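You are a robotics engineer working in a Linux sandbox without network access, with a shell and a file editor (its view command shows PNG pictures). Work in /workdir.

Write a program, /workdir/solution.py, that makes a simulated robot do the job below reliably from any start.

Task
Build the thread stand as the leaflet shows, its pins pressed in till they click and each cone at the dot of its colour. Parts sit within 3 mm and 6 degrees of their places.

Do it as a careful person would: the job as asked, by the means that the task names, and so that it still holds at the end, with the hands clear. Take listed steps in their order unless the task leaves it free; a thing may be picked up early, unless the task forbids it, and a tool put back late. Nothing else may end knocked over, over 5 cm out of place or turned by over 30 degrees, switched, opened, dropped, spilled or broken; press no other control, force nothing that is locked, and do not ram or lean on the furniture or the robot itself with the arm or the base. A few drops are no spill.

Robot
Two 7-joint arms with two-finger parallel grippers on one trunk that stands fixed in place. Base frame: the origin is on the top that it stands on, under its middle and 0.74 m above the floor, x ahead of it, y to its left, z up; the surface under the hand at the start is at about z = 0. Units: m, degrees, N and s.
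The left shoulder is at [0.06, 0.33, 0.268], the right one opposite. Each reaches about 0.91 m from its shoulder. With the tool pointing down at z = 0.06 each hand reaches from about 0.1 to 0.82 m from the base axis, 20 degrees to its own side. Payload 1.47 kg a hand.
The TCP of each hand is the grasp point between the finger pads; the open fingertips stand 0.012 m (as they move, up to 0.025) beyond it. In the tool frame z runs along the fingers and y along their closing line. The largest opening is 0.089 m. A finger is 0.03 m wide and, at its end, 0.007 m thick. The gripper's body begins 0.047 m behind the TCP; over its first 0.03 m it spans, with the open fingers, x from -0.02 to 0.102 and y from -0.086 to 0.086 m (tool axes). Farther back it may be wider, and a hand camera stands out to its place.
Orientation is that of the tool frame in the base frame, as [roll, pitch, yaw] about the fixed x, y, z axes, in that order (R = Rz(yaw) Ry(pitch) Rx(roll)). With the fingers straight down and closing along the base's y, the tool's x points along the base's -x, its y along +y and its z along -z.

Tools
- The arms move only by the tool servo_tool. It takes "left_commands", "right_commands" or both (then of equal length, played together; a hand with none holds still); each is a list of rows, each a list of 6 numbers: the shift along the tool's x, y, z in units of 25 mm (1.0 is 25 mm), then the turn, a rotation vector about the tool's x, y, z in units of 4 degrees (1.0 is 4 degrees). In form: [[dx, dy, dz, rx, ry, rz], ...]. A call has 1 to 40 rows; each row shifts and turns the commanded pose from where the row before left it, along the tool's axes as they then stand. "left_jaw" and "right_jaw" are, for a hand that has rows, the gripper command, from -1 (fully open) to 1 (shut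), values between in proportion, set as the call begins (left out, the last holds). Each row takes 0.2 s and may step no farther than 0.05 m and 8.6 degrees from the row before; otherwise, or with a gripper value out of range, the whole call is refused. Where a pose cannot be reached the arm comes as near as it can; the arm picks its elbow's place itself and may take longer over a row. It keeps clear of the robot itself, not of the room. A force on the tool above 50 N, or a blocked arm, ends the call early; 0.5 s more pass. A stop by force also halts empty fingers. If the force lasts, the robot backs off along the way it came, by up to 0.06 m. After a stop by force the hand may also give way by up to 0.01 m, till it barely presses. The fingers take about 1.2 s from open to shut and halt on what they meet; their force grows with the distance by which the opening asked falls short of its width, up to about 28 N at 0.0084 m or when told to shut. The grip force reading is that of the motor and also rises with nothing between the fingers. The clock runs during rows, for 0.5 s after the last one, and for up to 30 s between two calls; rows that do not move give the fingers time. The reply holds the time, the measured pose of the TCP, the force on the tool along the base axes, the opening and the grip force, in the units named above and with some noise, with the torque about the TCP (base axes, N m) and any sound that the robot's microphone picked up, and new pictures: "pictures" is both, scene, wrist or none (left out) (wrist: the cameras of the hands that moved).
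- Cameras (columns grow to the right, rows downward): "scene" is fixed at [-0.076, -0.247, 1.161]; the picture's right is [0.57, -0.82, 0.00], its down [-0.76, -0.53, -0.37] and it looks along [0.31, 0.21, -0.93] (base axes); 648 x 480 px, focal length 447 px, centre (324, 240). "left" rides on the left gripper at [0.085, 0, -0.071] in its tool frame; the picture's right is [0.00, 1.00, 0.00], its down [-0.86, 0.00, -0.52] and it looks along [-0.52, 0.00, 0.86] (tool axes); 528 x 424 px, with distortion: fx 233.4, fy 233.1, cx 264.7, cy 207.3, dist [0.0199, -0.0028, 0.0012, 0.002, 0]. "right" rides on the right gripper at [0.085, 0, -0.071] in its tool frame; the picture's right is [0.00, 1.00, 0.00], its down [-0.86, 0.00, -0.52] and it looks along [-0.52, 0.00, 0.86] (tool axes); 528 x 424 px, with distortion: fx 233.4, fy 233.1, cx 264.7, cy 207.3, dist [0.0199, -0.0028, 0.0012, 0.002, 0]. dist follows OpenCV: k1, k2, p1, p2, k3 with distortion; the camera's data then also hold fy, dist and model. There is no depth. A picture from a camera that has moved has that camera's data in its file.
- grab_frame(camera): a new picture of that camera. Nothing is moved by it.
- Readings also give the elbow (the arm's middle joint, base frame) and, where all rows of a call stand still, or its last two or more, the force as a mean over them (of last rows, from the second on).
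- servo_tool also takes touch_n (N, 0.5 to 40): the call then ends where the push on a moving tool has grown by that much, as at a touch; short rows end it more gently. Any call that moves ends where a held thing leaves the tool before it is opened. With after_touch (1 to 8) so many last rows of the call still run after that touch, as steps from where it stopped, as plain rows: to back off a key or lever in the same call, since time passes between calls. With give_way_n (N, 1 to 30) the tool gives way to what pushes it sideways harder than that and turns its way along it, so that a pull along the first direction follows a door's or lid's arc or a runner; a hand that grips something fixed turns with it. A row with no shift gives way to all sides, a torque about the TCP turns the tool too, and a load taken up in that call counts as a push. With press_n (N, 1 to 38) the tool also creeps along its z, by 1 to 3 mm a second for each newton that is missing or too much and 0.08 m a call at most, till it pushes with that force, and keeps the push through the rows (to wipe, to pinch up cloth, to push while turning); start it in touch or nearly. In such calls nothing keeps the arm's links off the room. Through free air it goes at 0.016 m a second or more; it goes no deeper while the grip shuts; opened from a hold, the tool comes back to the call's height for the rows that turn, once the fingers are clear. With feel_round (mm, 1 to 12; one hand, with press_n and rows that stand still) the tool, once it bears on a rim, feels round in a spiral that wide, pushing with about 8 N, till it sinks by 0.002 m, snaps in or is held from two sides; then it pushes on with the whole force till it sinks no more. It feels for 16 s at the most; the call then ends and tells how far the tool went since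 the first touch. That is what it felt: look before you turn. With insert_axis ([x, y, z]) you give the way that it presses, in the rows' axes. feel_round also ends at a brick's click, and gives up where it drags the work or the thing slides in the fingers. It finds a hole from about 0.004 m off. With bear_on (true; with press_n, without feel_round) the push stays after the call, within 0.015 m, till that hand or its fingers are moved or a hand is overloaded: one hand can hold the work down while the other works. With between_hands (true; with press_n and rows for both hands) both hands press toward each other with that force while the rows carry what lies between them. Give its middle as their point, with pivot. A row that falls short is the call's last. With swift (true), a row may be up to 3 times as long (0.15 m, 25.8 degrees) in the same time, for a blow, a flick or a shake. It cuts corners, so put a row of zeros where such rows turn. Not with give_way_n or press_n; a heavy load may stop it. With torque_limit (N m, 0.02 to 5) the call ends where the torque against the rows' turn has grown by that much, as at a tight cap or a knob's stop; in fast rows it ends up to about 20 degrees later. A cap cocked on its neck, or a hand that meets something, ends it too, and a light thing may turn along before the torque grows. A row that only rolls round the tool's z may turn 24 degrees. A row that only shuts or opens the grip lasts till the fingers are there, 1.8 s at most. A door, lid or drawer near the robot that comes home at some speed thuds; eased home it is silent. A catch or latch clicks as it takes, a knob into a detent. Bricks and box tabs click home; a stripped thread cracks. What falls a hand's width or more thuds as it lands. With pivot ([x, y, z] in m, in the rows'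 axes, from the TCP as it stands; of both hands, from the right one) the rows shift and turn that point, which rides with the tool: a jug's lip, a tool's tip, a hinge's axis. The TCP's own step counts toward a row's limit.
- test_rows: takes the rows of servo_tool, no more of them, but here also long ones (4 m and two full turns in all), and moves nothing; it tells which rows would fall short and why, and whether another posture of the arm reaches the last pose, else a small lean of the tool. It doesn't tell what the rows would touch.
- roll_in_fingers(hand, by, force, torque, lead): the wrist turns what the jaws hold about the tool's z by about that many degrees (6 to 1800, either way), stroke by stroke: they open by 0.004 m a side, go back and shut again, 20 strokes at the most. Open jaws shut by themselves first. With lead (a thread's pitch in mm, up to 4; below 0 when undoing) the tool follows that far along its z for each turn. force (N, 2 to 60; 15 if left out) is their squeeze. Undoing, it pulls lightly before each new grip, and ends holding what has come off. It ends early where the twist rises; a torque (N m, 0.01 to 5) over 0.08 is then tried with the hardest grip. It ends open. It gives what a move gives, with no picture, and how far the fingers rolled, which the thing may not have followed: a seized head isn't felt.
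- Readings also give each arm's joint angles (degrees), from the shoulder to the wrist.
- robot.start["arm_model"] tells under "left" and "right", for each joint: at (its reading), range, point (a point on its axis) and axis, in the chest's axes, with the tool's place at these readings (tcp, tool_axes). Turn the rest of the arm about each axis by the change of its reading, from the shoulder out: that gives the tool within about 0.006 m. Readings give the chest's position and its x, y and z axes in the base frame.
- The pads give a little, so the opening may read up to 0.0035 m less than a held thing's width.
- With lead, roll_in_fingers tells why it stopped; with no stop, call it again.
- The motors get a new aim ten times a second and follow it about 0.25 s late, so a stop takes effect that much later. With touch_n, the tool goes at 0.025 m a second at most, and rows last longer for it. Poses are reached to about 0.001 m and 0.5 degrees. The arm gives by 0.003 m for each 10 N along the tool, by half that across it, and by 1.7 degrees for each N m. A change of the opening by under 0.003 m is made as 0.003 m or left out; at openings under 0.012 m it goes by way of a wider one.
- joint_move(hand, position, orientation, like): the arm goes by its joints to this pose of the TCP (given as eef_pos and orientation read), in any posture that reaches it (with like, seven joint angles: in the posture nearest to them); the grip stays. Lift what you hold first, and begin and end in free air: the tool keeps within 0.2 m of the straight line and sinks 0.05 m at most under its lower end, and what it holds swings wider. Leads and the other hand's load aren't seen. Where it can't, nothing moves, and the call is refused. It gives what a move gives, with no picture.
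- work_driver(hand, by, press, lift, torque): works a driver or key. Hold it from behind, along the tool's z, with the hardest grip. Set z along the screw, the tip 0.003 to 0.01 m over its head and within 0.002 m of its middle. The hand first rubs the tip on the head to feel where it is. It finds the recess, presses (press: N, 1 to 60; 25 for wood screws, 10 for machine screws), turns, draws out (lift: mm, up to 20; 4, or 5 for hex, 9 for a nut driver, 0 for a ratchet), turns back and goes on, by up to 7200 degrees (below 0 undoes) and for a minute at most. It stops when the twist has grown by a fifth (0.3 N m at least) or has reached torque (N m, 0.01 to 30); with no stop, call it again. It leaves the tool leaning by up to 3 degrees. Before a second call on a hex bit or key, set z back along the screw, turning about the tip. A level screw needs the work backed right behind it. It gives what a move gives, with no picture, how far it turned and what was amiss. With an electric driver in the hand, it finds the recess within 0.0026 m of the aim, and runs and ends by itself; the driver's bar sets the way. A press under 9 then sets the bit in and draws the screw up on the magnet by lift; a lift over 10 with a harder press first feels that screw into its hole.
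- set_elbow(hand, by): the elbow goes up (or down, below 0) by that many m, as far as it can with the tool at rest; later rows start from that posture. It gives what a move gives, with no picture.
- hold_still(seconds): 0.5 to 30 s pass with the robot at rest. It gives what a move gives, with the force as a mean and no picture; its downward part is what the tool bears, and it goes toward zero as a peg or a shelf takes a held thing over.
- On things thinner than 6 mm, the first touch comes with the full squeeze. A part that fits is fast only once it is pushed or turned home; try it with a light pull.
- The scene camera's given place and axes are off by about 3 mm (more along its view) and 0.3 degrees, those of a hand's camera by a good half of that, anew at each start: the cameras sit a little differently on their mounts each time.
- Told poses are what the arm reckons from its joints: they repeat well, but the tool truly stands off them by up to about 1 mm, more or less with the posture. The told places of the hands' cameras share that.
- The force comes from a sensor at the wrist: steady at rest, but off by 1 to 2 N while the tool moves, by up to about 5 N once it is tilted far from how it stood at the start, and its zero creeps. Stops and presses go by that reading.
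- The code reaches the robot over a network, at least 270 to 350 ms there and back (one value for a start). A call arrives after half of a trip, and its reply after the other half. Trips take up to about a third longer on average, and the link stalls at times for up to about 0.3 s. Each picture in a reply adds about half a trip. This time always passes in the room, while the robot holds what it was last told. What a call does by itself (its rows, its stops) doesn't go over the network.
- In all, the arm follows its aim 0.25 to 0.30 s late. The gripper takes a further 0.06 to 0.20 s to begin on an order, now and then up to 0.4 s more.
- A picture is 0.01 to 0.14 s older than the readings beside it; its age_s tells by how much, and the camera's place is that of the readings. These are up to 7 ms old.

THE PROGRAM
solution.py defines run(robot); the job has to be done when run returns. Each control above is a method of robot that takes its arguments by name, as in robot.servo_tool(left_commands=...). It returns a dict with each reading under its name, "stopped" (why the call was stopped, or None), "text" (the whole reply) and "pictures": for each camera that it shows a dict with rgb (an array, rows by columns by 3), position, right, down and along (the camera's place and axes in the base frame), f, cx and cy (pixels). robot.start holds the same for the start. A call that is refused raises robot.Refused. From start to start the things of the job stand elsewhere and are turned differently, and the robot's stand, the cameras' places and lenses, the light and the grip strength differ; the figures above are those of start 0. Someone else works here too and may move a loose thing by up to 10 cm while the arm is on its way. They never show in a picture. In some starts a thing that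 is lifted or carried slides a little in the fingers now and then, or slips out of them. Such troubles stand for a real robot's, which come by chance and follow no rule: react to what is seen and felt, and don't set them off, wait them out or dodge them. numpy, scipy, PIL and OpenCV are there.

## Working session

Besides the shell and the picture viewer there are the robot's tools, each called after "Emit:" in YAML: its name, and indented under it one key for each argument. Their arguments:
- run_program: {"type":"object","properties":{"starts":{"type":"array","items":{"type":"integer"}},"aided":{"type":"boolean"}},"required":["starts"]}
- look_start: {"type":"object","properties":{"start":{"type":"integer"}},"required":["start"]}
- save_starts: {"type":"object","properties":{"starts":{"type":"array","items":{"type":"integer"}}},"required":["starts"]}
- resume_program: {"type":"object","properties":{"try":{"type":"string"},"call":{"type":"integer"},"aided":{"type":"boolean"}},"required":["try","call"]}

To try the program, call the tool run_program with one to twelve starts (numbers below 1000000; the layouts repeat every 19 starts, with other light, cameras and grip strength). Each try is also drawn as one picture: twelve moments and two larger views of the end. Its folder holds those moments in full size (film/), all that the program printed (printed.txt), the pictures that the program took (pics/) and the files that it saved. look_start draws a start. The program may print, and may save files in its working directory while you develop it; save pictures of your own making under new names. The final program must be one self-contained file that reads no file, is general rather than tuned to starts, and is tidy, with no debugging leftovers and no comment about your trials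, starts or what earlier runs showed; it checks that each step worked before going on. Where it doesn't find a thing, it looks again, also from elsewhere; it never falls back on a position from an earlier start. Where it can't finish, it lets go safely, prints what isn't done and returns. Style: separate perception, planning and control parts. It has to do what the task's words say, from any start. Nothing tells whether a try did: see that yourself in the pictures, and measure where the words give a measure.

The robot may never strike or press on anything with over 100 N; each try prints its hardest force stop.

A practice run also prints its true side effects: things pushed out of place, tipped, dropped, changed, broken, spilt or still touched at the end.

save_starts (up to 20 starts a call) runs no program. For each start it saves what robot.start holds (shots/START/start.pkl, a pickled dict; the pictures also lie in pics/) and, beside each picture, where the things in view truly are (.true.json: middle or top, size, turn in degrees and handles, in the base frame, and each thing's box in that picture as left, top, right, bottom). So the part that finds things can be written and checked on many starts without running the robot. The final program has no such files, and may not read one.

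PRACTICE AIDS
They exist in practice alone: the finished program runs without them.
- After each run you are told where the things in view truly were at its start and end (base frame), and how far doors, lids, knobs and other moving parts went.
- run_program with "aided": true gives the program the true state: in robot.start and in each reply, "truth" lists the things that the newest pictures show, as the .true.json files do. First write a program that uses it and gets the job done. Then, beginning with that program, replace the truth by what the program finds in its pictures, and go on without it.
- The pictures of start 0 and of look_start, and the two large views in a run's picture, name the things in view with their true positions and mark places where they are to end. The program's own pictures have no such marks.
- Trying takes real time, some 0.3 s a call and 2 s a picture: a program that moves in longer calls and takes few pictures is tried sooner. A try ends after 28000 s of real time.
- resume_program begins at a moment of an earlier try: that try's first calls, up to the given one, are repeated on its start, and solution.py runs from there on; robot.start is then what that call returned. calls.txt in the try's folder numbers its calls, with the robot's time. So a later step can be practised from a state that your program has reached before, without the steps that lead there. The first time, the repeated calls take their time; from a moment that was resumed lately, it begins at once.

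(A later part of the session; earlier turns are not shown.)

View /workdir/view/sc0.png

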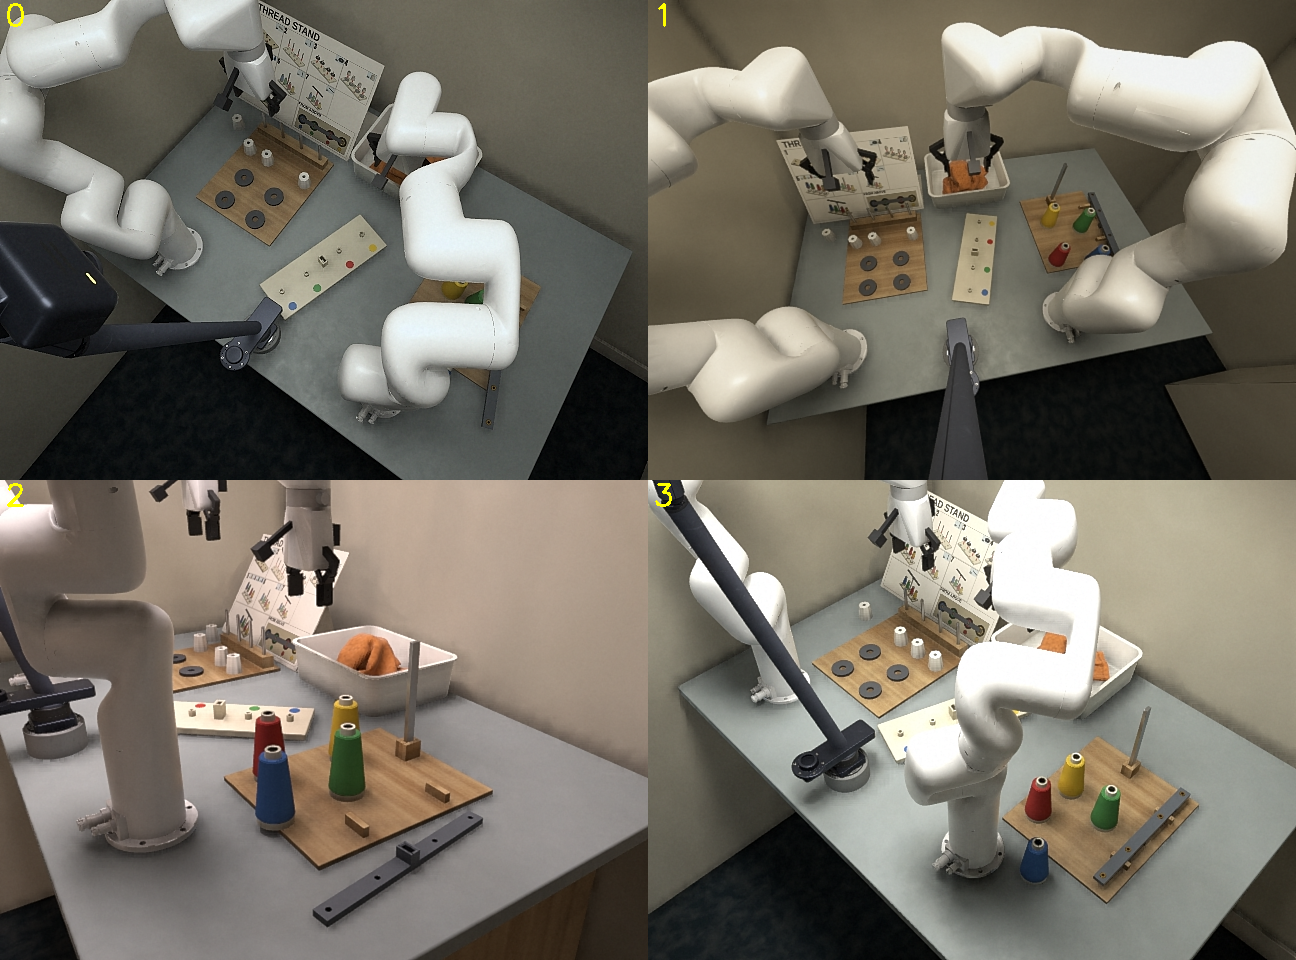

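View /workdir/view/sc1.png

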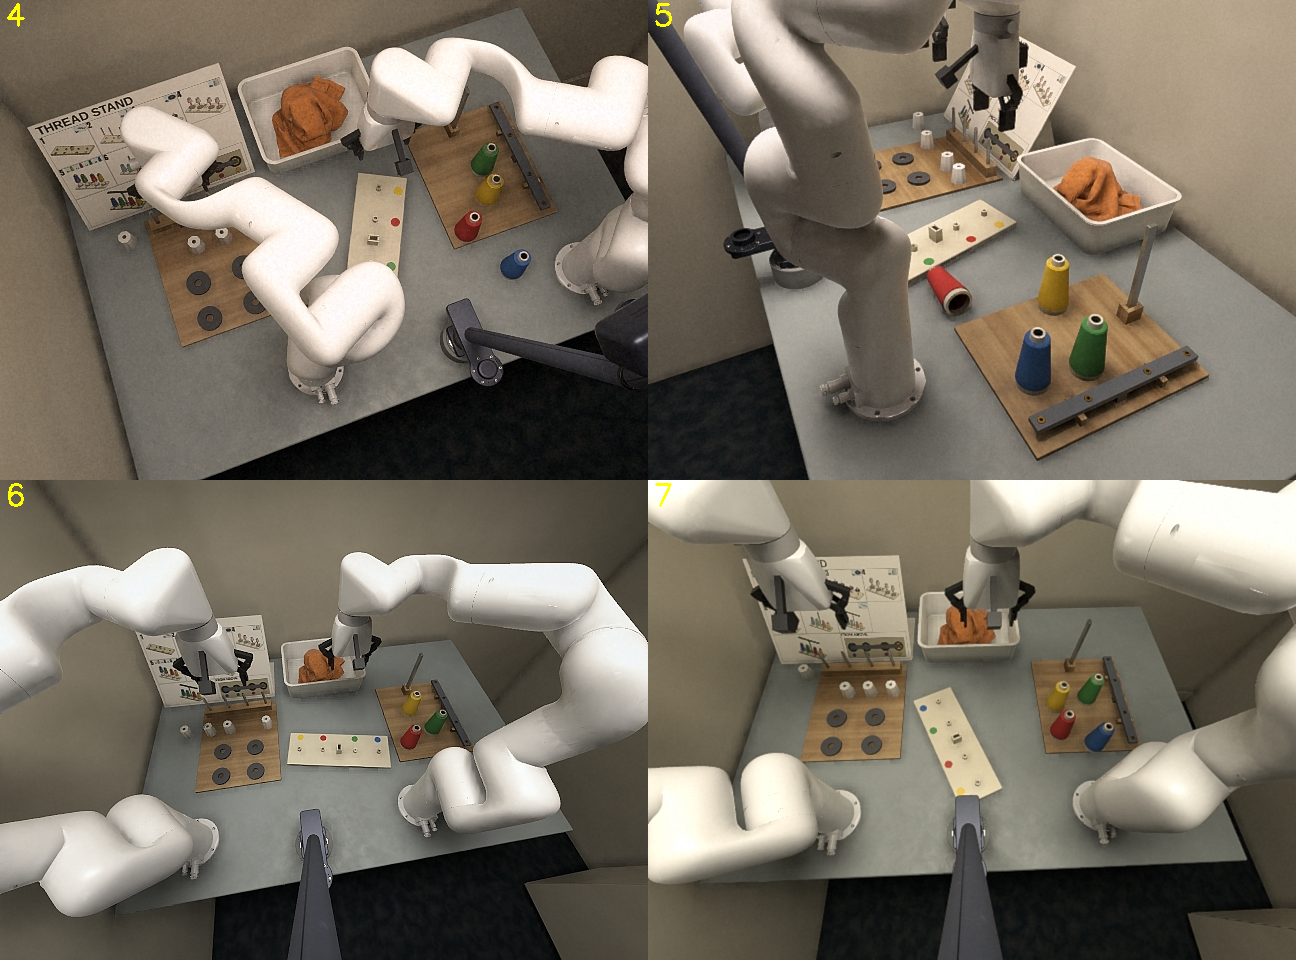

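View /workdir/view/sc2.png

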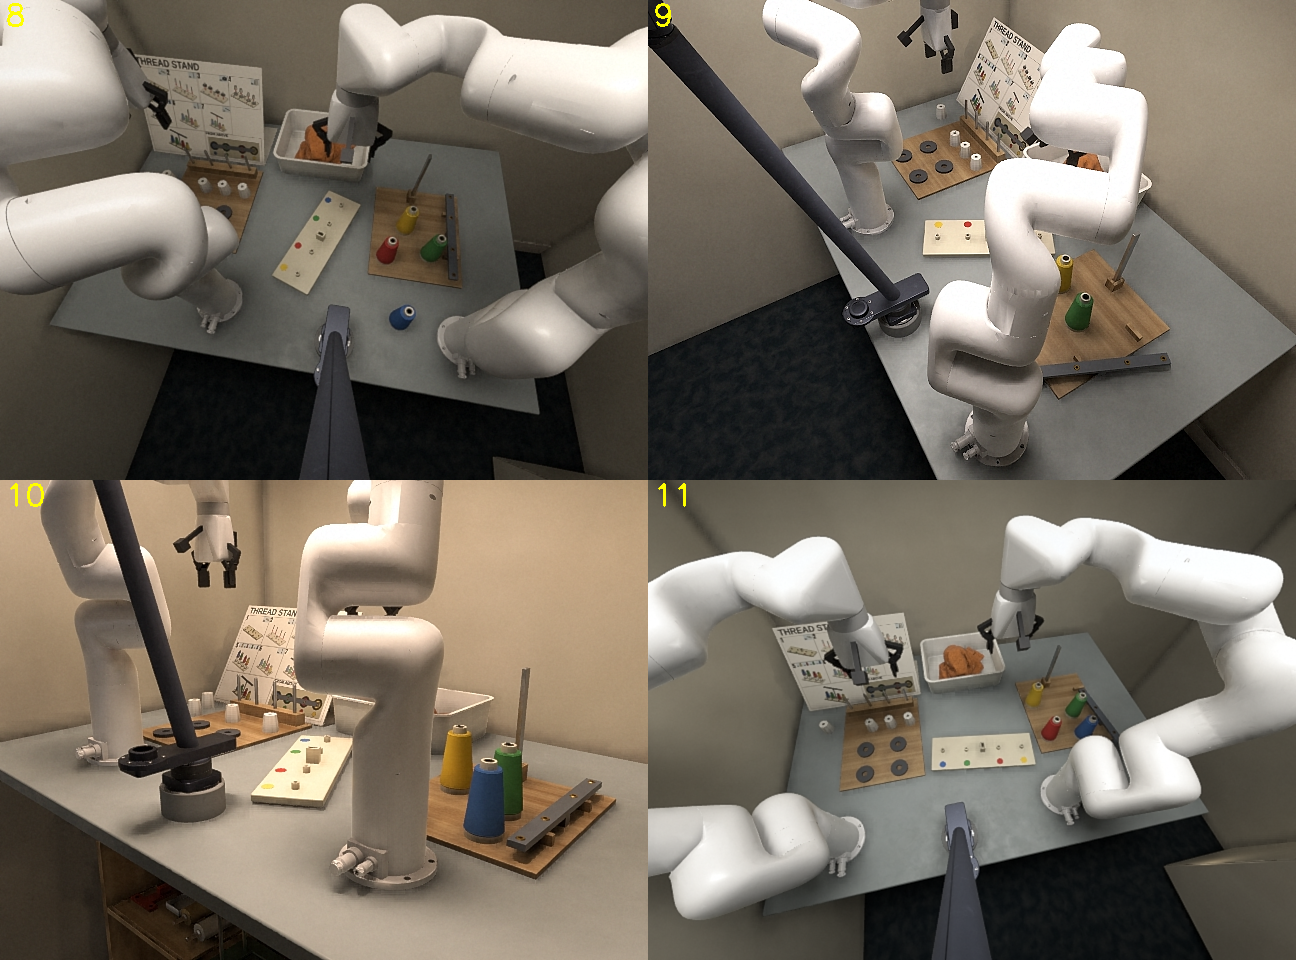

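View /workdir/view/sc3.png

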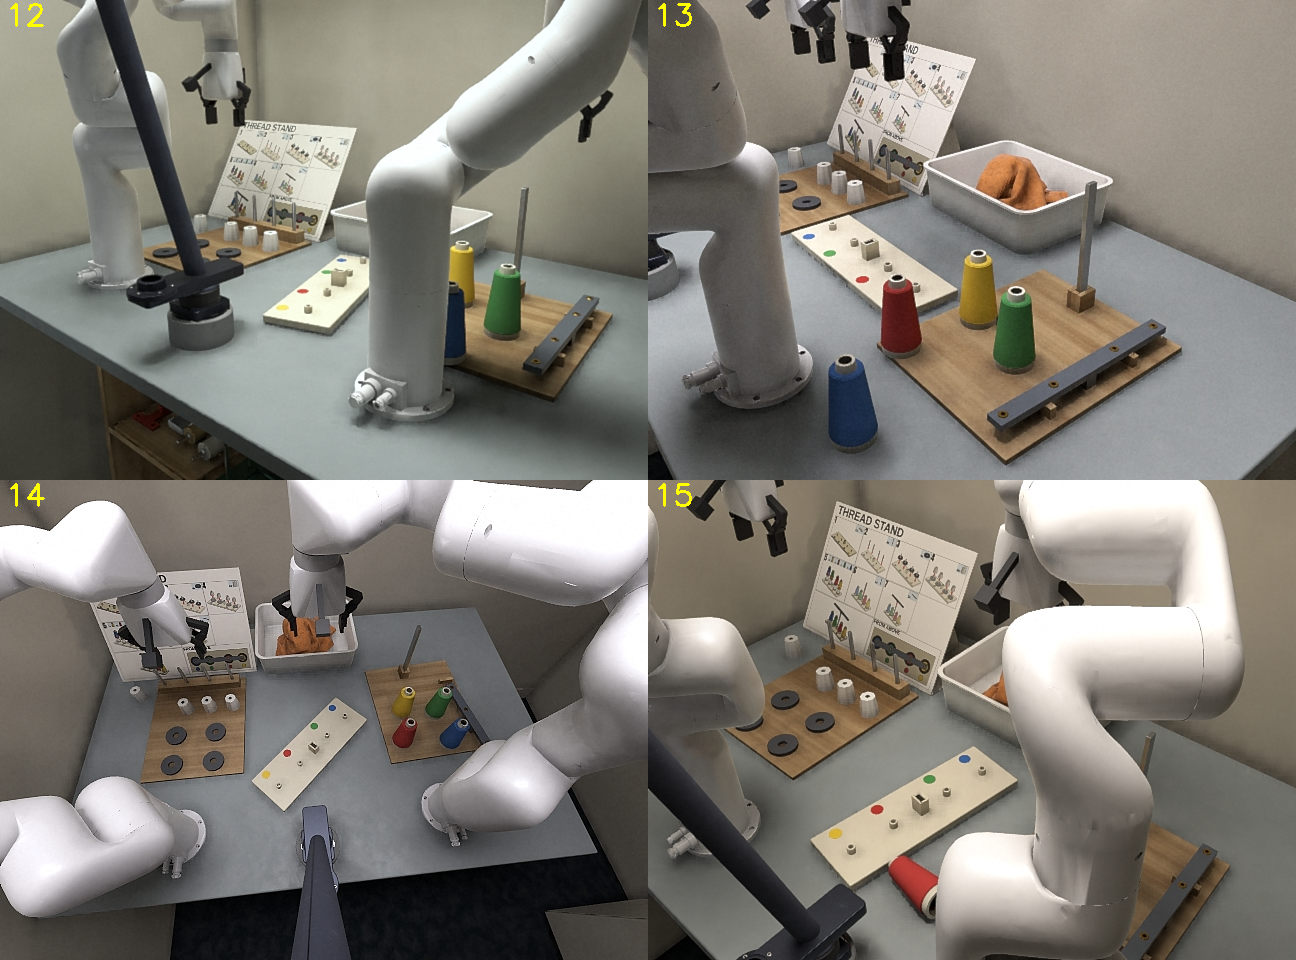

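View /workdir/view/sc4.png

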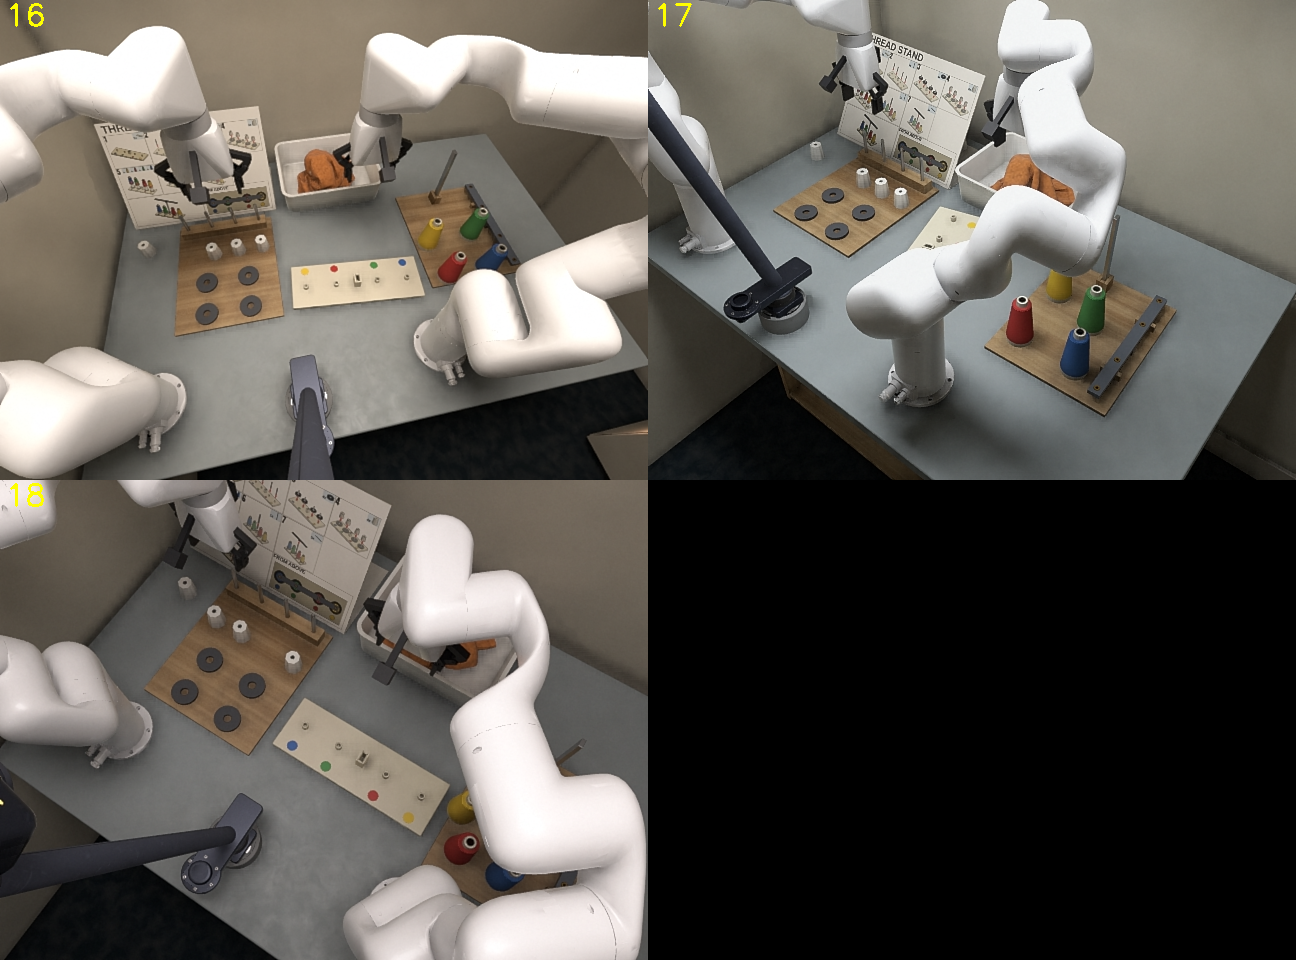

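```bash
cd /workdir; cat > dev/lay.py <<'E'
import json,pickle,sys
for s in range(19):
    T={}
    for c in('scene','left','right'):
        for x in json.load(open(f'shots/{s}/pics/000_{c}.true.json'))['things']:
            T[(x['name'],tuple(x['centre']))]=x
    print('---',s)
    by={}
    for (n,c),x in sorted(T.items()):
        by.setdefault(n,[]).append(f"{c[0]:.3f},{c[1]:.3f},{c[2]:.3f}"+(f" y{x['yaw']:.0f}" if n in('thread guide','thread stand base','guide mast') or x['tilt']>3 else '')+(f" T{x['tilt']}" if x['tilt'] else ''))
    print('  '+' | '.join(n.replace(' overlocking cone','').replace('thread ','')+': '+'; '.join(v) for n,v in by.items()))
E
python3 dev/lay.py
```

```text
--- 0
  cone holder: 0.420,0.164,0.029; 0.420,0.298,0.029; 0.420,0.365,0.029; 0.474,0.454,0.020 | felt pad: 0.245,0.210,0.013; 0.245,0.320,0.013; 0.333,0.210,0.013; 0.333,0.320,0.013 | green: 0.375,-0.415,0.064 | guide mast: 0.490,-0.385,0.109 y-90 | spool pin: 0.500,0.231,0.057; 0.500,0.298,0.057; 0.500,0.365,0.057 | guide: 0.266,-0.526,0.022 y18 T1 | stand base: 0.245,-0.028,0.024 y-18 | yellow: 0.378,-0.345,0.064
--- 1
  blue: 0.200,-0.485,0.064 | cone holder: 0.420,0.114,0.029; 0.420,0.248,0.029; 0.420,0.315,0.029; 0.471,0.413,0.020 | felt pad: 0.245,0.160,0.013; 0.245,0.270,0.013; 0.333,0.160,0.013; 0.333,0.270,0.013 | green: 0.345,-0.503,0.064 | guide mast: 0.481,-0.434,0.109 y-88 | red: 0.230,-0.368,0.064 | spool pin: 0.500,0.315,0.057 | guide: 0.338,-0.588,0.022 y174 T1 | stand base: 0.302,-0.102,0.024 y-17 | yellow: 0.387,-0.391,0.064
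--- 2
  blue: 0.205,-0.422,0.064 | cone holder: 0.420,0.164,0.029; 0.420,0.231,0.029; 0.420,0.365,0.029; 0.494,0.461,0.020 | felt pad: 0.245,0.210,0.013; 0.245,0.320,0.013; 0.333,0.210,0.013; 0.333,0.320,0.013 | green: 0.329,-0.419,0.064 | guide mast: 0.482,-0.379,0.109 y-89 | red: 0.256,-0.314,0.064 | spool pin: 0.500,0.365,0.057 | guide: 0.301,-0.590,0.013 y9 T180 | stand base: 0.282,-0.069,0.024 y139 | yellow: 0.389,-0.328,0.064
--- 3
  blue: 0.108,-0.449,0.055 | cone holder: 0.370,0.114,0.029; 0.370,0.181,0.029; 0.370,0.248,0.029; 0.377,0.407,0.020 | felt pad: 0.195,0.160,0.013; 0.195,0.270,0.013; 0.283,0.160,0.013; 0.283,0.270,0.013 | green: 0.295,-0.474,0.064 | guide mast: 0.440,-0.435,0.109 y-90 | red: 0.215,-0.365,0.064 | spool pin: 0.450,0.315,0.057 | guide: 0.315,-0.556,0.023 y0 | stand base: 0.276,-0.054,0.024 y-19 | yellow: 0.310,-0.374,0.064
--- 4
  blue: 0.116,-0.177,0.055 | cone holder: 0.420,0.364,0.029; 0.420,0.431,0.029; 0.420,0.498,0.029; 0.491,0.648,0.020 | felt pad: 0.245,0.410,0.013; 0.245,0.520,0.013; 0.333,0.410,0.013; 0.333,0.520,0.013 | green: 0.375,-0.215,0.064 | guide mast: 0.490,-0.185,0.109 y-90 | red: 0.234,-0.110,0.064 | spool pin: 0.500,0.565,0.057 | guide: 0.365,-0.306,0.023 y0 | stand base: 0.283,0.100,0.024 y-27 | yellow: 0.300,-0.193,0.064
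--- 5
  blue: 0.266,-0.428,0.064 | cone holder: 0.420,0.164,0.029; 0.420,0.231,0.029; 0.420,0.365,0.029; 0.451,0.505,0.020 | felt pad: 0.245,0.210,0.013; 0.245,0.320,0.013; 0.333,0.210,0.013; 0.333,0.320,0.013 | green: 0.356,-0.443,0.064 | guide mast: 0.490,-0.385,0.109 y-90 | red: 0.228,-0.186,0.022 y0 T95 | spool pin: 0.500,0.365,0.057 | guide: 0.365,-0.506,0.023 y0 | stand base: 0.273,-0.044,0.024 y15 | yellow: 0.386,-0.301,0.064
--- 6
  cone holder: 0.420,0.114,0.029; 0.420,0.248,0.029; 0.420,0.315,0.029; 0.428,0.399,0.020 | felt pad: 0.245,0.160,0.013; 0.245,0.270,0.013; 0.333,0.160,0.013; 0.333,0.270,0.013 | green: 0.308,-0.470,0.064 | guide mast: 0.490,-0.435,0.109 y-90 | red: 0.265,-0.365,0.064 | spool pin: 0.500,0.248,0.057; 0.500,0.315,0.057 | guide: 0.365,-0.556,0.023 y0 | stand base: 0.278,-0.123,0.024 y79 | yellow: 0.396,-0.414,0.064
--- 7
  blue: 0.226,-0.355,0.064 | cone holder: 0.420,0.214,0.029; 0.420,0.281,0.029; 0.420,0.348,0.029; 0.497,0.489,0.020 | felt pad: 0.245,0.260,0.013; 0.245,0.370,0.013; 0.333,0.260,0.013; 0.333,0.370,0.013 | green: 0.375,-0.365,0.064 | guide mast: 0.490,-0.335,0.109 y-90 | red: 0.265,-0.265,0.064 | spool pin: 0.500,0.415,0.057 | guide: 0.365,-0.456,0.023 y0 | stand base: 0.246,0.030,0.024 y-157 | yellow: 0.354,-0.267,0.064
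--- 8
  blue: 0.086,-0.166,0.055 | cone holder: 0.420,0.364,0.029; 0.420,0.431,0.029; 0.420,0.498,0.029; 0.438,0.634,0.020 | felt pad: 0.245,0.410,0.013; 0.245,0.520,0.013; 0.333,0.410,0.013; 0.333,0.520,0.013 | green: 0.293,-0.244,0.064 | guide mast: 0.490,-0.185,0.109 y-90 | red: 0.265,-0.115,0.064 | spool pin: 0.500,0.565,0.057 | guide: 0.365,-0.306,0.023 y0 | stand base: 0.294,0.090,0.024 y160 | yellow: 0.374,-0.168,0.064
--- 9
  cone holder: 0.420,0.364,0.029; 0.420,0.431,0.029; 0.420,0.498,0.029; 0.455,0.663,0.020 | felt pad: 0.245,0.410,0.013; 0.245,0.520,0.013; 0.333,0.410,0.013; 0.333,0.520,0.013 | green: 0.348,-0.218,0.064 | guide mast: 0.490,-0.185,0.109 y-90 | spool pin: 0.500,0.431,0.057; 0.500,0.498,0.057; 0.500,0.565,0.057 | guide: 0.318,-0.334,0.022 y156 T1 | stand base: 0.304,0.100,0.024 y150 | yellow: 0.375,-0.115,0.064
--- 10
  blue: 0.201,-0.393,0.064 | cone holder: 0.367,0.497,0.020; 0.370,0.214,0.029; 0.370,0.348,0.029; 0.442,0.540,0.020 | felt pad: 0.195,0.370,0.013; 0.283,0.260,0.013; 0.283,0.370,0.013 | green: 0.288,-0.382,0.064 | guide mast: 0.436,-0.339,0.109 y-91 | spool pin: 0.450,0.281,0.057; 0.450,0.348,0.057; 0.450,0.415,0.057 | guide: 0.309,-0.458,0.023 y-1 | stand base: 0.254,-0.017,0.024 y-150 | yellow: 0.331,-0.280,0.064
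--- 11
  blue: 0.245,-0.482,0.064 | cone holder: 0.420,0.114,0.029; 0.420,0.181,0.029; 0.420,0.248,0.029; 0.449,0.408,0.020 | felt pad: 0.245,0.160,0.013; 0.245,0.270,0.013; 0.333,0.160,0.013; 0.333,0.270,0.013 | green: 0.339,-0.487,0.064 | guide mast: 0.490,-0.435,0.109 y-90 | red: 0.265,-0.365,0.064 | spool pin: 0.500,0.315,0.057 | guide: 0.275,-0.576,0.022 y-171 T2 | stand base: 0.250,-0.121,0.024 y-98 | yellow: 0.412,-0.355,0.064
--- 12
  blue: 0.170,-0.332,0.064 | cone holder: 0.370,0.214,0.029; 0.370,0.281,0.029; 0.370,0.348,0.029; 0.392,0.494,0.020 | felt pad: 0.195,0.370,0.013; 0.283,0.260,0.013; 0.283,0.370,0.013 | green: 0.288,-0.365,0.064 | guide mast: 0.441,-0.326,0.109 y-89 | spool pin: 0.450,0.281,0.057; 0.450,0.348,0.057; 0.450,0.415,0.057 | guide: 0.318,-0.450,0.023 y1 | stand base: 0.274,-0.051,0.024 y-164 | yellow: 0.356,-0.259,0.064
--- 13
  blue: 0.099,-0.497,0.055 | cone holder: 0.420,0.064,0.029; 0.420,0.131,0.029; 0.420,0.198,0.029; 0.421,0.351,0.020 | felt pad: 0.245,0.110,0.013; 0.245,0.220,0.013; 0.333,0.110,0.013; 0.333,0.220,0.013 | green: 0.325,-0.520,0.064 | guide mast: 0.490,-0.485,0.109 y-90 | red: 0.227,-0.401,0.064 | spool pin: 0.500,0.265,0.057 | guide: 0.365,-0.606,0.023 y0 | stand base: 0.310,-0.170,0.024 y-90 | yellow: 0.349,-0.416,0.064
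--- 14
  blue: 0.237,-0.389,0.064 | cone holder: 0.420,0.214,0.029; 0.420,0.281,0.029; 0.420,0.348,0.029; 0.484,0.499,0.020 | felt pad: 0.245,0.260,0.013; 0.245,0.370,0.013; 0.333,0.260,0.013; 0.333,0.370,0.013 | green: 0.335,-0.375,0.064 | guide mast: 0.481,-0.315,0.109 y-87 | red: 0.252,-0.259,0.064 | spool pin: 0.500,0.415,0.057 | guide: 0.266,-0.468,0.022 y12 T1 | stand base: 0.252,-0.008,0.024 y133 | yellow: 0.346,-0.277,0.064
--- 15
  cone holder: 0.420,0.364,0.029; 0.420,0.431,0.029; 0.420,0.498,0.029; 0.461,0.662,0.020 | felt pad: 0.245,0.410,0.013; 0.245,0.520,0.013; 0.333,0.410,0.013; 0.333,0.520,0.013 | green: 0.375,-0.215,0.064 | guide mast: 0.490,-0.185,0.109 y-90 | red: 0.180,-0.002,0.022 y84 T95 | spool pin: 0.500,0.498,0.057; 0.500,0.565,0.057 | guide: 0.365,-0.306,0.023 y0 | stand base: 0.293,0.103,0.024 y171 | yellow: 0.395,-0.095,0.064
--- 16
  blue: 0.231,-0.529,0.064 | cone holder: 0.420,0.064,0.029; 0.420,0.131,0.029; 0.420,0.198,0.029; 0.470,0.386,0.020 | felt pad: 0.245,0.110,0.013; 0.245,0.220,0.013; 0.333,0.110,0.013; 0.333,0.220,0.013 | green: 0.347,-0.536,0.064 | guide mast: 0.490,-0.485,0.109 y-90 | red: 0.230,-0.419,0.064 | spool pin: 0.500,0.265,0.057 | guide: 0.365,-0.606,0.023 y0 | stand base: 0.260,-0.172,0.024 y85 | yellow: 0.339,-0.403,0.064
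--- 17
  blue: 0.258,-0.547,0.064 | cone holder: 0.420,0.062,0.029; 0.420,0.129,0.029; 0.420,0.196,0.029; 0.435,0.395,0.020 | felt pad: 0.245,0.107,0.013; 0.245,0.217,0.013; 0.333,0.108,0.013; 0.333,0.218,0.013 | green: 0.371,-0.514,0.064 | guide mast: 0.484,-0.480,0.109 y-88 | red: 0.257,-0.419,0.064 | spool pin: 0.499,0.264,0.057 | guide: 0.365,-0.606,0.023 y2 | stand base: 0.318,-0.128,0.024 y16 | yellow: 0.406,-0.415,0.064
--- 18
  blue: 0.215,-0.453,0.064 | cone holder: 0.370,0.114,0.029; 0.370,0.248,0.029; 0.370,0.315,0.029; 0.397,0.416,0.020 | felt pad: 0.195,0.160,0.013; 0.195,0.270,0.013; 0.283,0.160,0.013; 0.283,0.270,0.013 | green: 0.321,-0.488,0.064 | guide mast: 0.440,-0.435,0.109 y-90 | red: 0.215,-0.365,0.064 | spool pin: 0.450,0.315,0.057 | guide: 0.315,-0.556,0.023 y0 | stand base: 0.260,-0.120,0.024 y-90 | yellow: 0.286,-0.334,0.064
```

```bash
cd /workdir; cat > dev/xlib.py <<'E'
import numpy as np, cv2, pickle, time
from scipy.spatial.transform import Rotation as Rot

def rpy(o): return Rot.from_euler('xyz', o, degrees=True).as_matrix()
def down(yaw=0., pitch=0.):
    # yaw 0: camera on the robot's side; pitch>0 fingers point ahead
    return Rot.from_euler('z',yaw,degrees=True).as_matrix()@Rot.from_euler('y',-pitch,degrees=True).as_matrix()@np.diag([-1.,1,-1])
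CAMP=np.array([0.085,0,-0.071]); CAMA=np.array([-0.5187,0,0.855])
class X:
    def __init__(s,robot):
        s.r=robot; s.last=robot.start; s.n=0; s.log=[]
    def pose(s,h): return np.array(s.last[h+'_eef_pos']), rpy(s.last[h+'_orientation'])
    def rows(s,p0,R0,p1,R1,step=0.04,ang=7.5,n=None):
        rv=Rot.from_matrix(R0.T@R1).as_rotvec()
        n=n or max(1,int(np.ceil(max(np.linalg.norm(p1-p0)/step,np.degrees(np.linalg.norm(rv))/ang))))
        out=[];R=R0
        for i in range(n):
            out.append(list(R.T@(p1-p0)/n/0.025)+list(np.degrees(rv)/n/4)); R=R@Rot.from_rotvec(rv/n).as_matrix()
        return [[float(v) for v in r] for r in out]
    def call(s,h,rows,jaw=None,**k):
        k[h+'_commands']=rows
        if jaw is not None: k[h+'_jaw']=jaw
        s.last=s.r.servo_tool(**k); return s.last
    def go(s,h,p,R=None,jaw=None,step=0.04,say=True,**k):
        p0,R0=s.pose(h); p=np.array(p,float); R=R0 if R is None else R
        rows=s.rows(p0,R0,p,R,step)
        while rows:
            r=s.call(h,rows[:40],jaw,**k); rows=rows[40:]
            if r['stopped']: break
        q,Q=s.pose(h)
        if say: print('go',h,np.round(p,4),'err mm',np.round((q-p)*1e3,1),'deg',round(np.degrees(Rot.from_matrix(R.T@Q).magnitude()),2),r['stopped'],'F',r[h+'_force'],'open',r[h+'_opening'],'t',r['time'])
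        return r
    def jaw(s,h,j,n=1):
        return s.call(h,[[0]*6]*n,j)
    def snap(s,h,name=None):
        r=s.r.grab_frame(camera=h); p=r['pictures'][h]
        s.log.append(dict(name=name,cam=h,pic=p,last={k:v for k,v in s.last.items() if k not in('pictures',)},truth=r.get('truth')))
        return p
    def lookat(s,h,t,d,yaw=0,pitch=0,name=None):
        R=down(yaw,pitch); c=np.array(t)-d*R@CAMA
        s.go(h,c-R@CAMP,R); s.r.hold_still(seconds=0.5); return s.snap(h,name)
    def save(s): pickle.dump(s.log,open('log.pkl','wb'))
E
cat dev/xlib.py > solution.py; cat >> solution.py <<'E'
def run(robot):
    x=X(robot)
    x.go('left',[0.40,0.31,0.30],down(0,0),jaw=-1)
    c=np.array([0.635,0.31,0.135]); up=np.array([0.5,0,0.86])
    x.lookat('left',c,0.30,0,28)
    for dv in (0.075,0.0):
        for dy in (0.13,0.0,-0.13):
            x.lookat('left',c+up*dv+[0,dy,0],0.17,0,28)
    for dy in (-0.13,0,0.13):
        x.lookat('left',c+up*-0.06+[0,dy,0],0.22,0,5)
    x.save()
E
```

```text
(no output)
```

Emit:
run_program:
  starts: [0]
  aided: true

```text
start 0: the program ran to its end; ended at 42 s after 31 calls; force stops 0; side effects: none; picture: runs/003_start0/film.png
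truly, at the start (base frame, m): thread stand base middle [0.245, -0.028, 0.024], turned -18.0 degrees; felt pad middle [0.245, 0.32, 0.013], turned -90.0 degrees; cone holder middle [0.42, 0.365, 0.029], turned -90.0 degrees; felt pad middle [0.245, 0.21, 0.013], turned -90.0 degrees; cone holder middle [0.42, 0.298, 0.029], turned -90.0 degrees; green overlocking cone middle [0.375, -0.415, 0.064], turned -90.0 degrees; felt pad middle [0.333, 0.32, 0.013], turned -90.0 degrees; cone holder middle [0.474, 0.454, 0.02], turned -111.0 degrees; felt pad middle [0.333, 0.21, 0.013], turned -90.0 degrees; cone holder middle [0.42, 0.164, 0.029], turned -90.0 degrees; yellow overlocking cone middle [0.378, -0.345, 0.064], turned 93.0 degrees; guide mast middle [0.49, -0.385, 0.109], turned -90.0 degrees; thread guide middle [0.266, -0.526, 0.022], turned 18.0 degrees; spool pin middle [0.5, 0.365, 0.057], turned -90.0 degrees; spool pin middle [0.5, 0.298, 0.057], turned -90.0 degrees; spool pin middle [0.5, 0.231, 0.057], turned -90.0 degrees
truly, at the end (base frame, m): thread stand base middle [0.245, -0.028, 0.024], turned -18.0 degrees; felt pad middle [0.245, 0.32, 0.013], turned -90.0 degrees; cone holder middle [0.42, 0.365, 0.029], turned -90.0 degrees; felt pad middle [0.245, 0.21, 0.013], turned -90.0 degrees; cone holder middle [0.42, 0.298, 0.029], turned -90.0 degrees; green overlocking cone middle [0.375, -0.415, 0.064], turned -90.0 degrees; felt pad middle [0.333, 0.32, 0.013], turned -90.0 degrees; cone holder middle [0.474, 0.454, 0.02], turned -111.0 degrees; felt pad middle [0.333, 0.21, 0.013], turned -90.0 degrees; cone holder middle [0.42, 0.164, 0.029], turned -90.0 degrees; yellow overlocking cone middle [0.378, -0.345, 0.064], turned 93.0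 degrees; guide mast middle [0.49, -0.385, 0.109], turned -90.0 degrees; thread guide middle [0.266, -0.526, 0.022], turned 18.0 degrees; spool pin middle [0.5, 0.365, 0.057], turned -90.0 degrees; spool pin middle [0.5, 0.298, 0.057], turned -90.0 degrees; spool pin middle [0.5, 0.231, 0.057], turned -90.0 degrees
go left [0.4  0.31 0.3 ] err mm [ -3.9 -23.   19. ] deg 0.72 stopped in row 2 (left hand): the arm was blocked (forearm on something outside); the commanded pose is now the measured one F [-0.1, 0.0, -0.3] open 0.0888 t 2.0
go left [0.4856 0.31   0.2656] err mm [ 0.2 -0.2  0.3] deg 0.21 None F [-0.4, 0.1, 0.0] open 0.0888 t 3.9
go left [0.6348 0.44   0.2637] err mm [-30.9 -23.6   0.1] deg 0.67 stopped in row 5 (left hand): the arm was blocked; the commanded pose is now the measured one F [-0.7, 0.2, 0.0] open 0.0888 t 8.4
go left [0.6348 0.31   0.2637] err mm [0.4 1.1 0.5] deg 0.41 None F [-0.3, 0.5, -0.1] open 0.0888 t 11.7
go left [0.6348 0.18   0.2637] err mm [-0.7 -1.1 -0.4] deg 0.1 None F [-0.5, 0.1, -0.3] open 0.0888 t 15.9
go left [0.5973 0.44   0.1992] err mm [  6.9 -42.1  10.1] deg 0.71 stopped in row 7 (left hand): the arm was blocked (forearm on something outside); the commanded pose is now the measured one F [-0.4, 0.2, 0.1] open 0.0888 t 20.9
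go left [0.5973 0.31   0.1992] err mm [ 0.1 -0.3 -0.5] deg 0.38 None F [-0.7, 0.1, -0.1] open 0.0888 t 24.3
go left [0.5973 0.18   0.1992] err mm [-0.4  0.2  1.7] deg 0.45 None F [-0.5, 0.1, 0.1] open 0.0888 t 27.9
go left [0.5658 0.18   0.1975] err mm [ 0.6 -0.1 -0.9] deg 0.14 None F [-0.4, 0.0, -0.3] open 0.0888 t 32.1
go left [0.5658 0.31   0.1975] err mm [-0.7 -1.2  0.3] deg 0.14 None F [-0.4, -0.1, -0.2] open 0.0888 t 35.6
go left [0.5658 0.44   0.1975] err mm [  0.1 -61.9   0.2] deg 0.6 stopped in row 4 (left hand): the arm was blocked (forearm on something outside); the commanded pose is now the measured one F [0.0, 0.1, -0.2] open 0.0888 t 39.8
```

```bash
cd /workdir; ls runs/003_start0 runs/003_start0/pics runs/003_start0/film; head -20 runs/003_start0/calls.txt; python3 - <<'E'
import pickle,cv2,numpy as np
L=pickle.load(open('/workdir/runs/003_start0/log.pkl','rb'))
for i,l in enumerate(L):
    print(i,l['last']['left_joint angles'],l['last']['left_elbow'])
    im=l['pic']['rgb'][::-1,::-1,::-1]
    cv2.imwrite(f'/workdir/view/lf{i}.png',cv2.resize(im,None,fx=2.2,fy=2.2,interpolation=cv2.INTER_CUBIC))
E
```

```text
runs/003_start0:
calls.txt
film
film.png
log.pkl
pics
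printed.txt
solution.py

runs/003_start0/film:
00_0s.png
01_5s.png
02_5s.png
03_12s.png
04_17s.png
05_23s.png
06_23s.png
07_28s.png
08_33s.png
09_40s.png
10_40s.png
11_42s.png

runs/003_start0/pics:
000_left.json
000_left.png
000_right.json
000_right.png
000_scene.json
000_scene.png
005_left.json
005_left.png
008_left.json
008_left.png
012_left.json
012_left.png
016_left.json
016_left.png
019_left.json
019_left.png
023_left.json
023_left.png
027_left.json
027_left.png
031_left.json
031_left.png
034_left.json
034_left.png
038_left.json
038_left.png
1 2.0 s servo_tool
2 3.9 s servo_tool
3 5.2 s hold_still
4 5.5 s grab_frame
5 8.4 s servo_tool
6 9.8 s hold_still
7 10.1 s grab_frame
8 11.7 s servo_tool
9 13.0 s hold_still
10 13.4 s grab_frame
11 15.9 s servo_tool
12 17.3 s hold_still
13 17.6 s grab_frame
14 20.9 s servo_tool
15 22.2 s hold_still
16 22.5 s grab_frame
17 24.3 s servo_tool
18 25.6 s hold_still
19 26.0 s grab_frame
20 27.9 s servo_tool
0 [46.1, -36.4, -39.5, 145.6, -40.4, 41.1, -147.1] [-0.0141, 0.4551, 0.5281]
1 [75.5, -21.1, -80.9, 123.3, -30.2, 35.0, -168.6] [0.0861, 0.437, 0.544]
2 [100.5, -18.3, -93.5, 118.1, -34.3, 36.4, -153.9] [0.1288, 0.4141, 0.5449]
3 [128.8, -17.2, -107.0, 112.8, -39.2, 40.5, -137.2] [0.163, 0.3771, 0.5429]
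4 [86.7, -21.0, -93.2, 128.3, -36.7, 26.2, -162.8] [0.1059, 0.44, 0.5408]
5 [94.4, -15.8, -92.0, 131.0, -39.7, 24.4, -148.7] [0.119, 0.4072, 0.5489]
6 [126.2, -13.3, -108.0, 125.4, -42.3, 29.0, -131.4] [0.1489, 0.3669, 0.5488]
7 [132.7, -26.1, -107.0, 110.4, -31.1, 60.4, -141.6] [0.194, 0.401, 0.5251]
8 [109.1, -22.8, -99.7, 116.1, -27.5, 57.7, -157.9] [0.1491, 0.4278, 0.5348]
9 [102.1, -23.7, -100.2, 115.4, -28.0, 58.1, -165.9] [0.137, 0.443, 0.5331]
```

View /workdir/runs/003_start0/film.png

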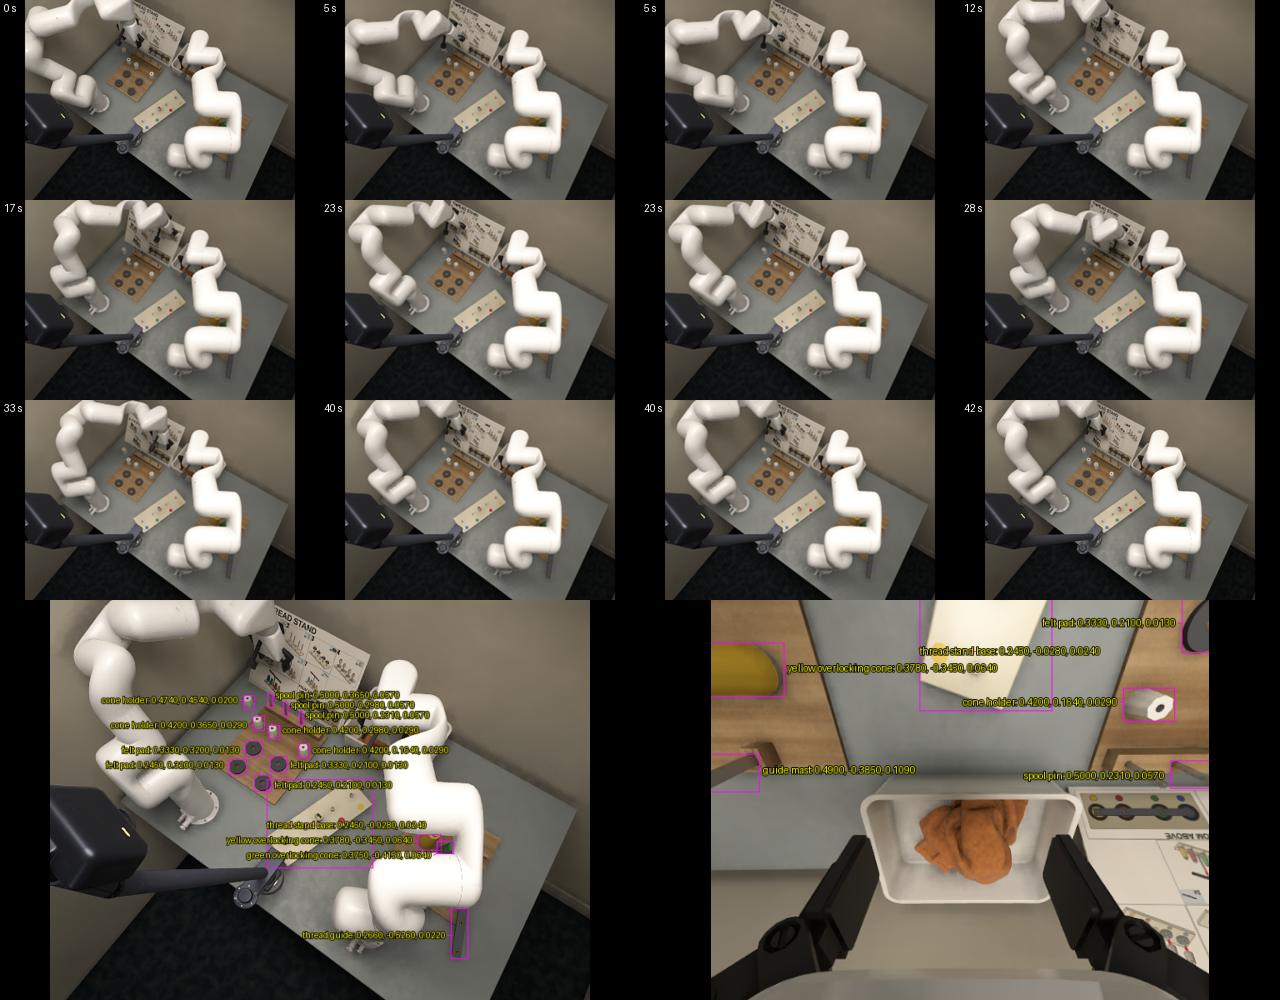

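View /workdir/view/lf0.png

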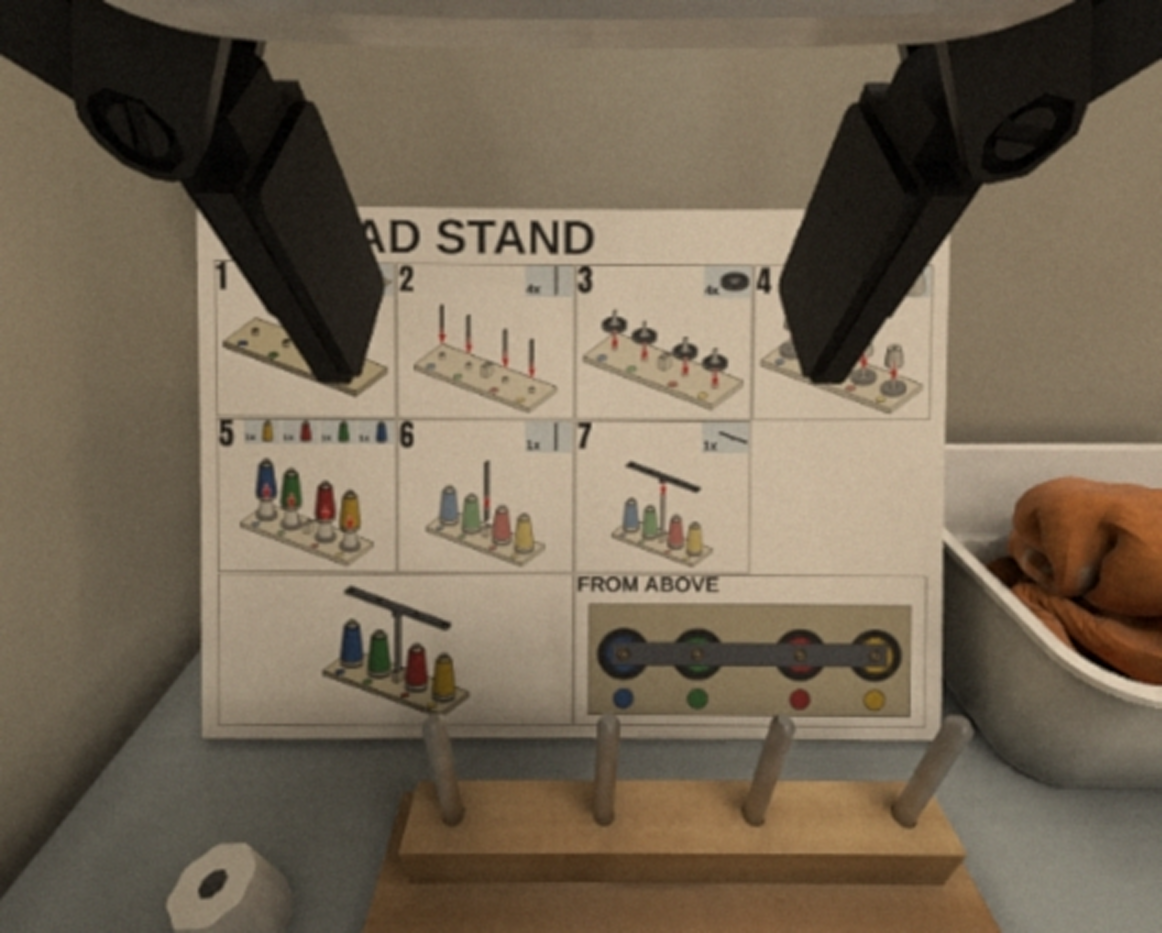

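```bash
cd /workdir; python3 - <<'E'
import pickle,cv2,numpy as np
L=pickle.load(open('/workdir/runs/003_start0/log.pkl','rb'))
ims=[cv2.resize(L[i]['pic']['rgb'][::-1,::-1,::-1][100:400,60:470],None,fx=1.8,fy=1.8,interpolation=cv2.INTER_CUBIC) for i in (1,3,4,6)]
cv2.imwrite('view/a.png',np.vstack([np.hstack(ims[:2]),np.hstack(ims[2:])]))
E
```

```text
(no output)
```

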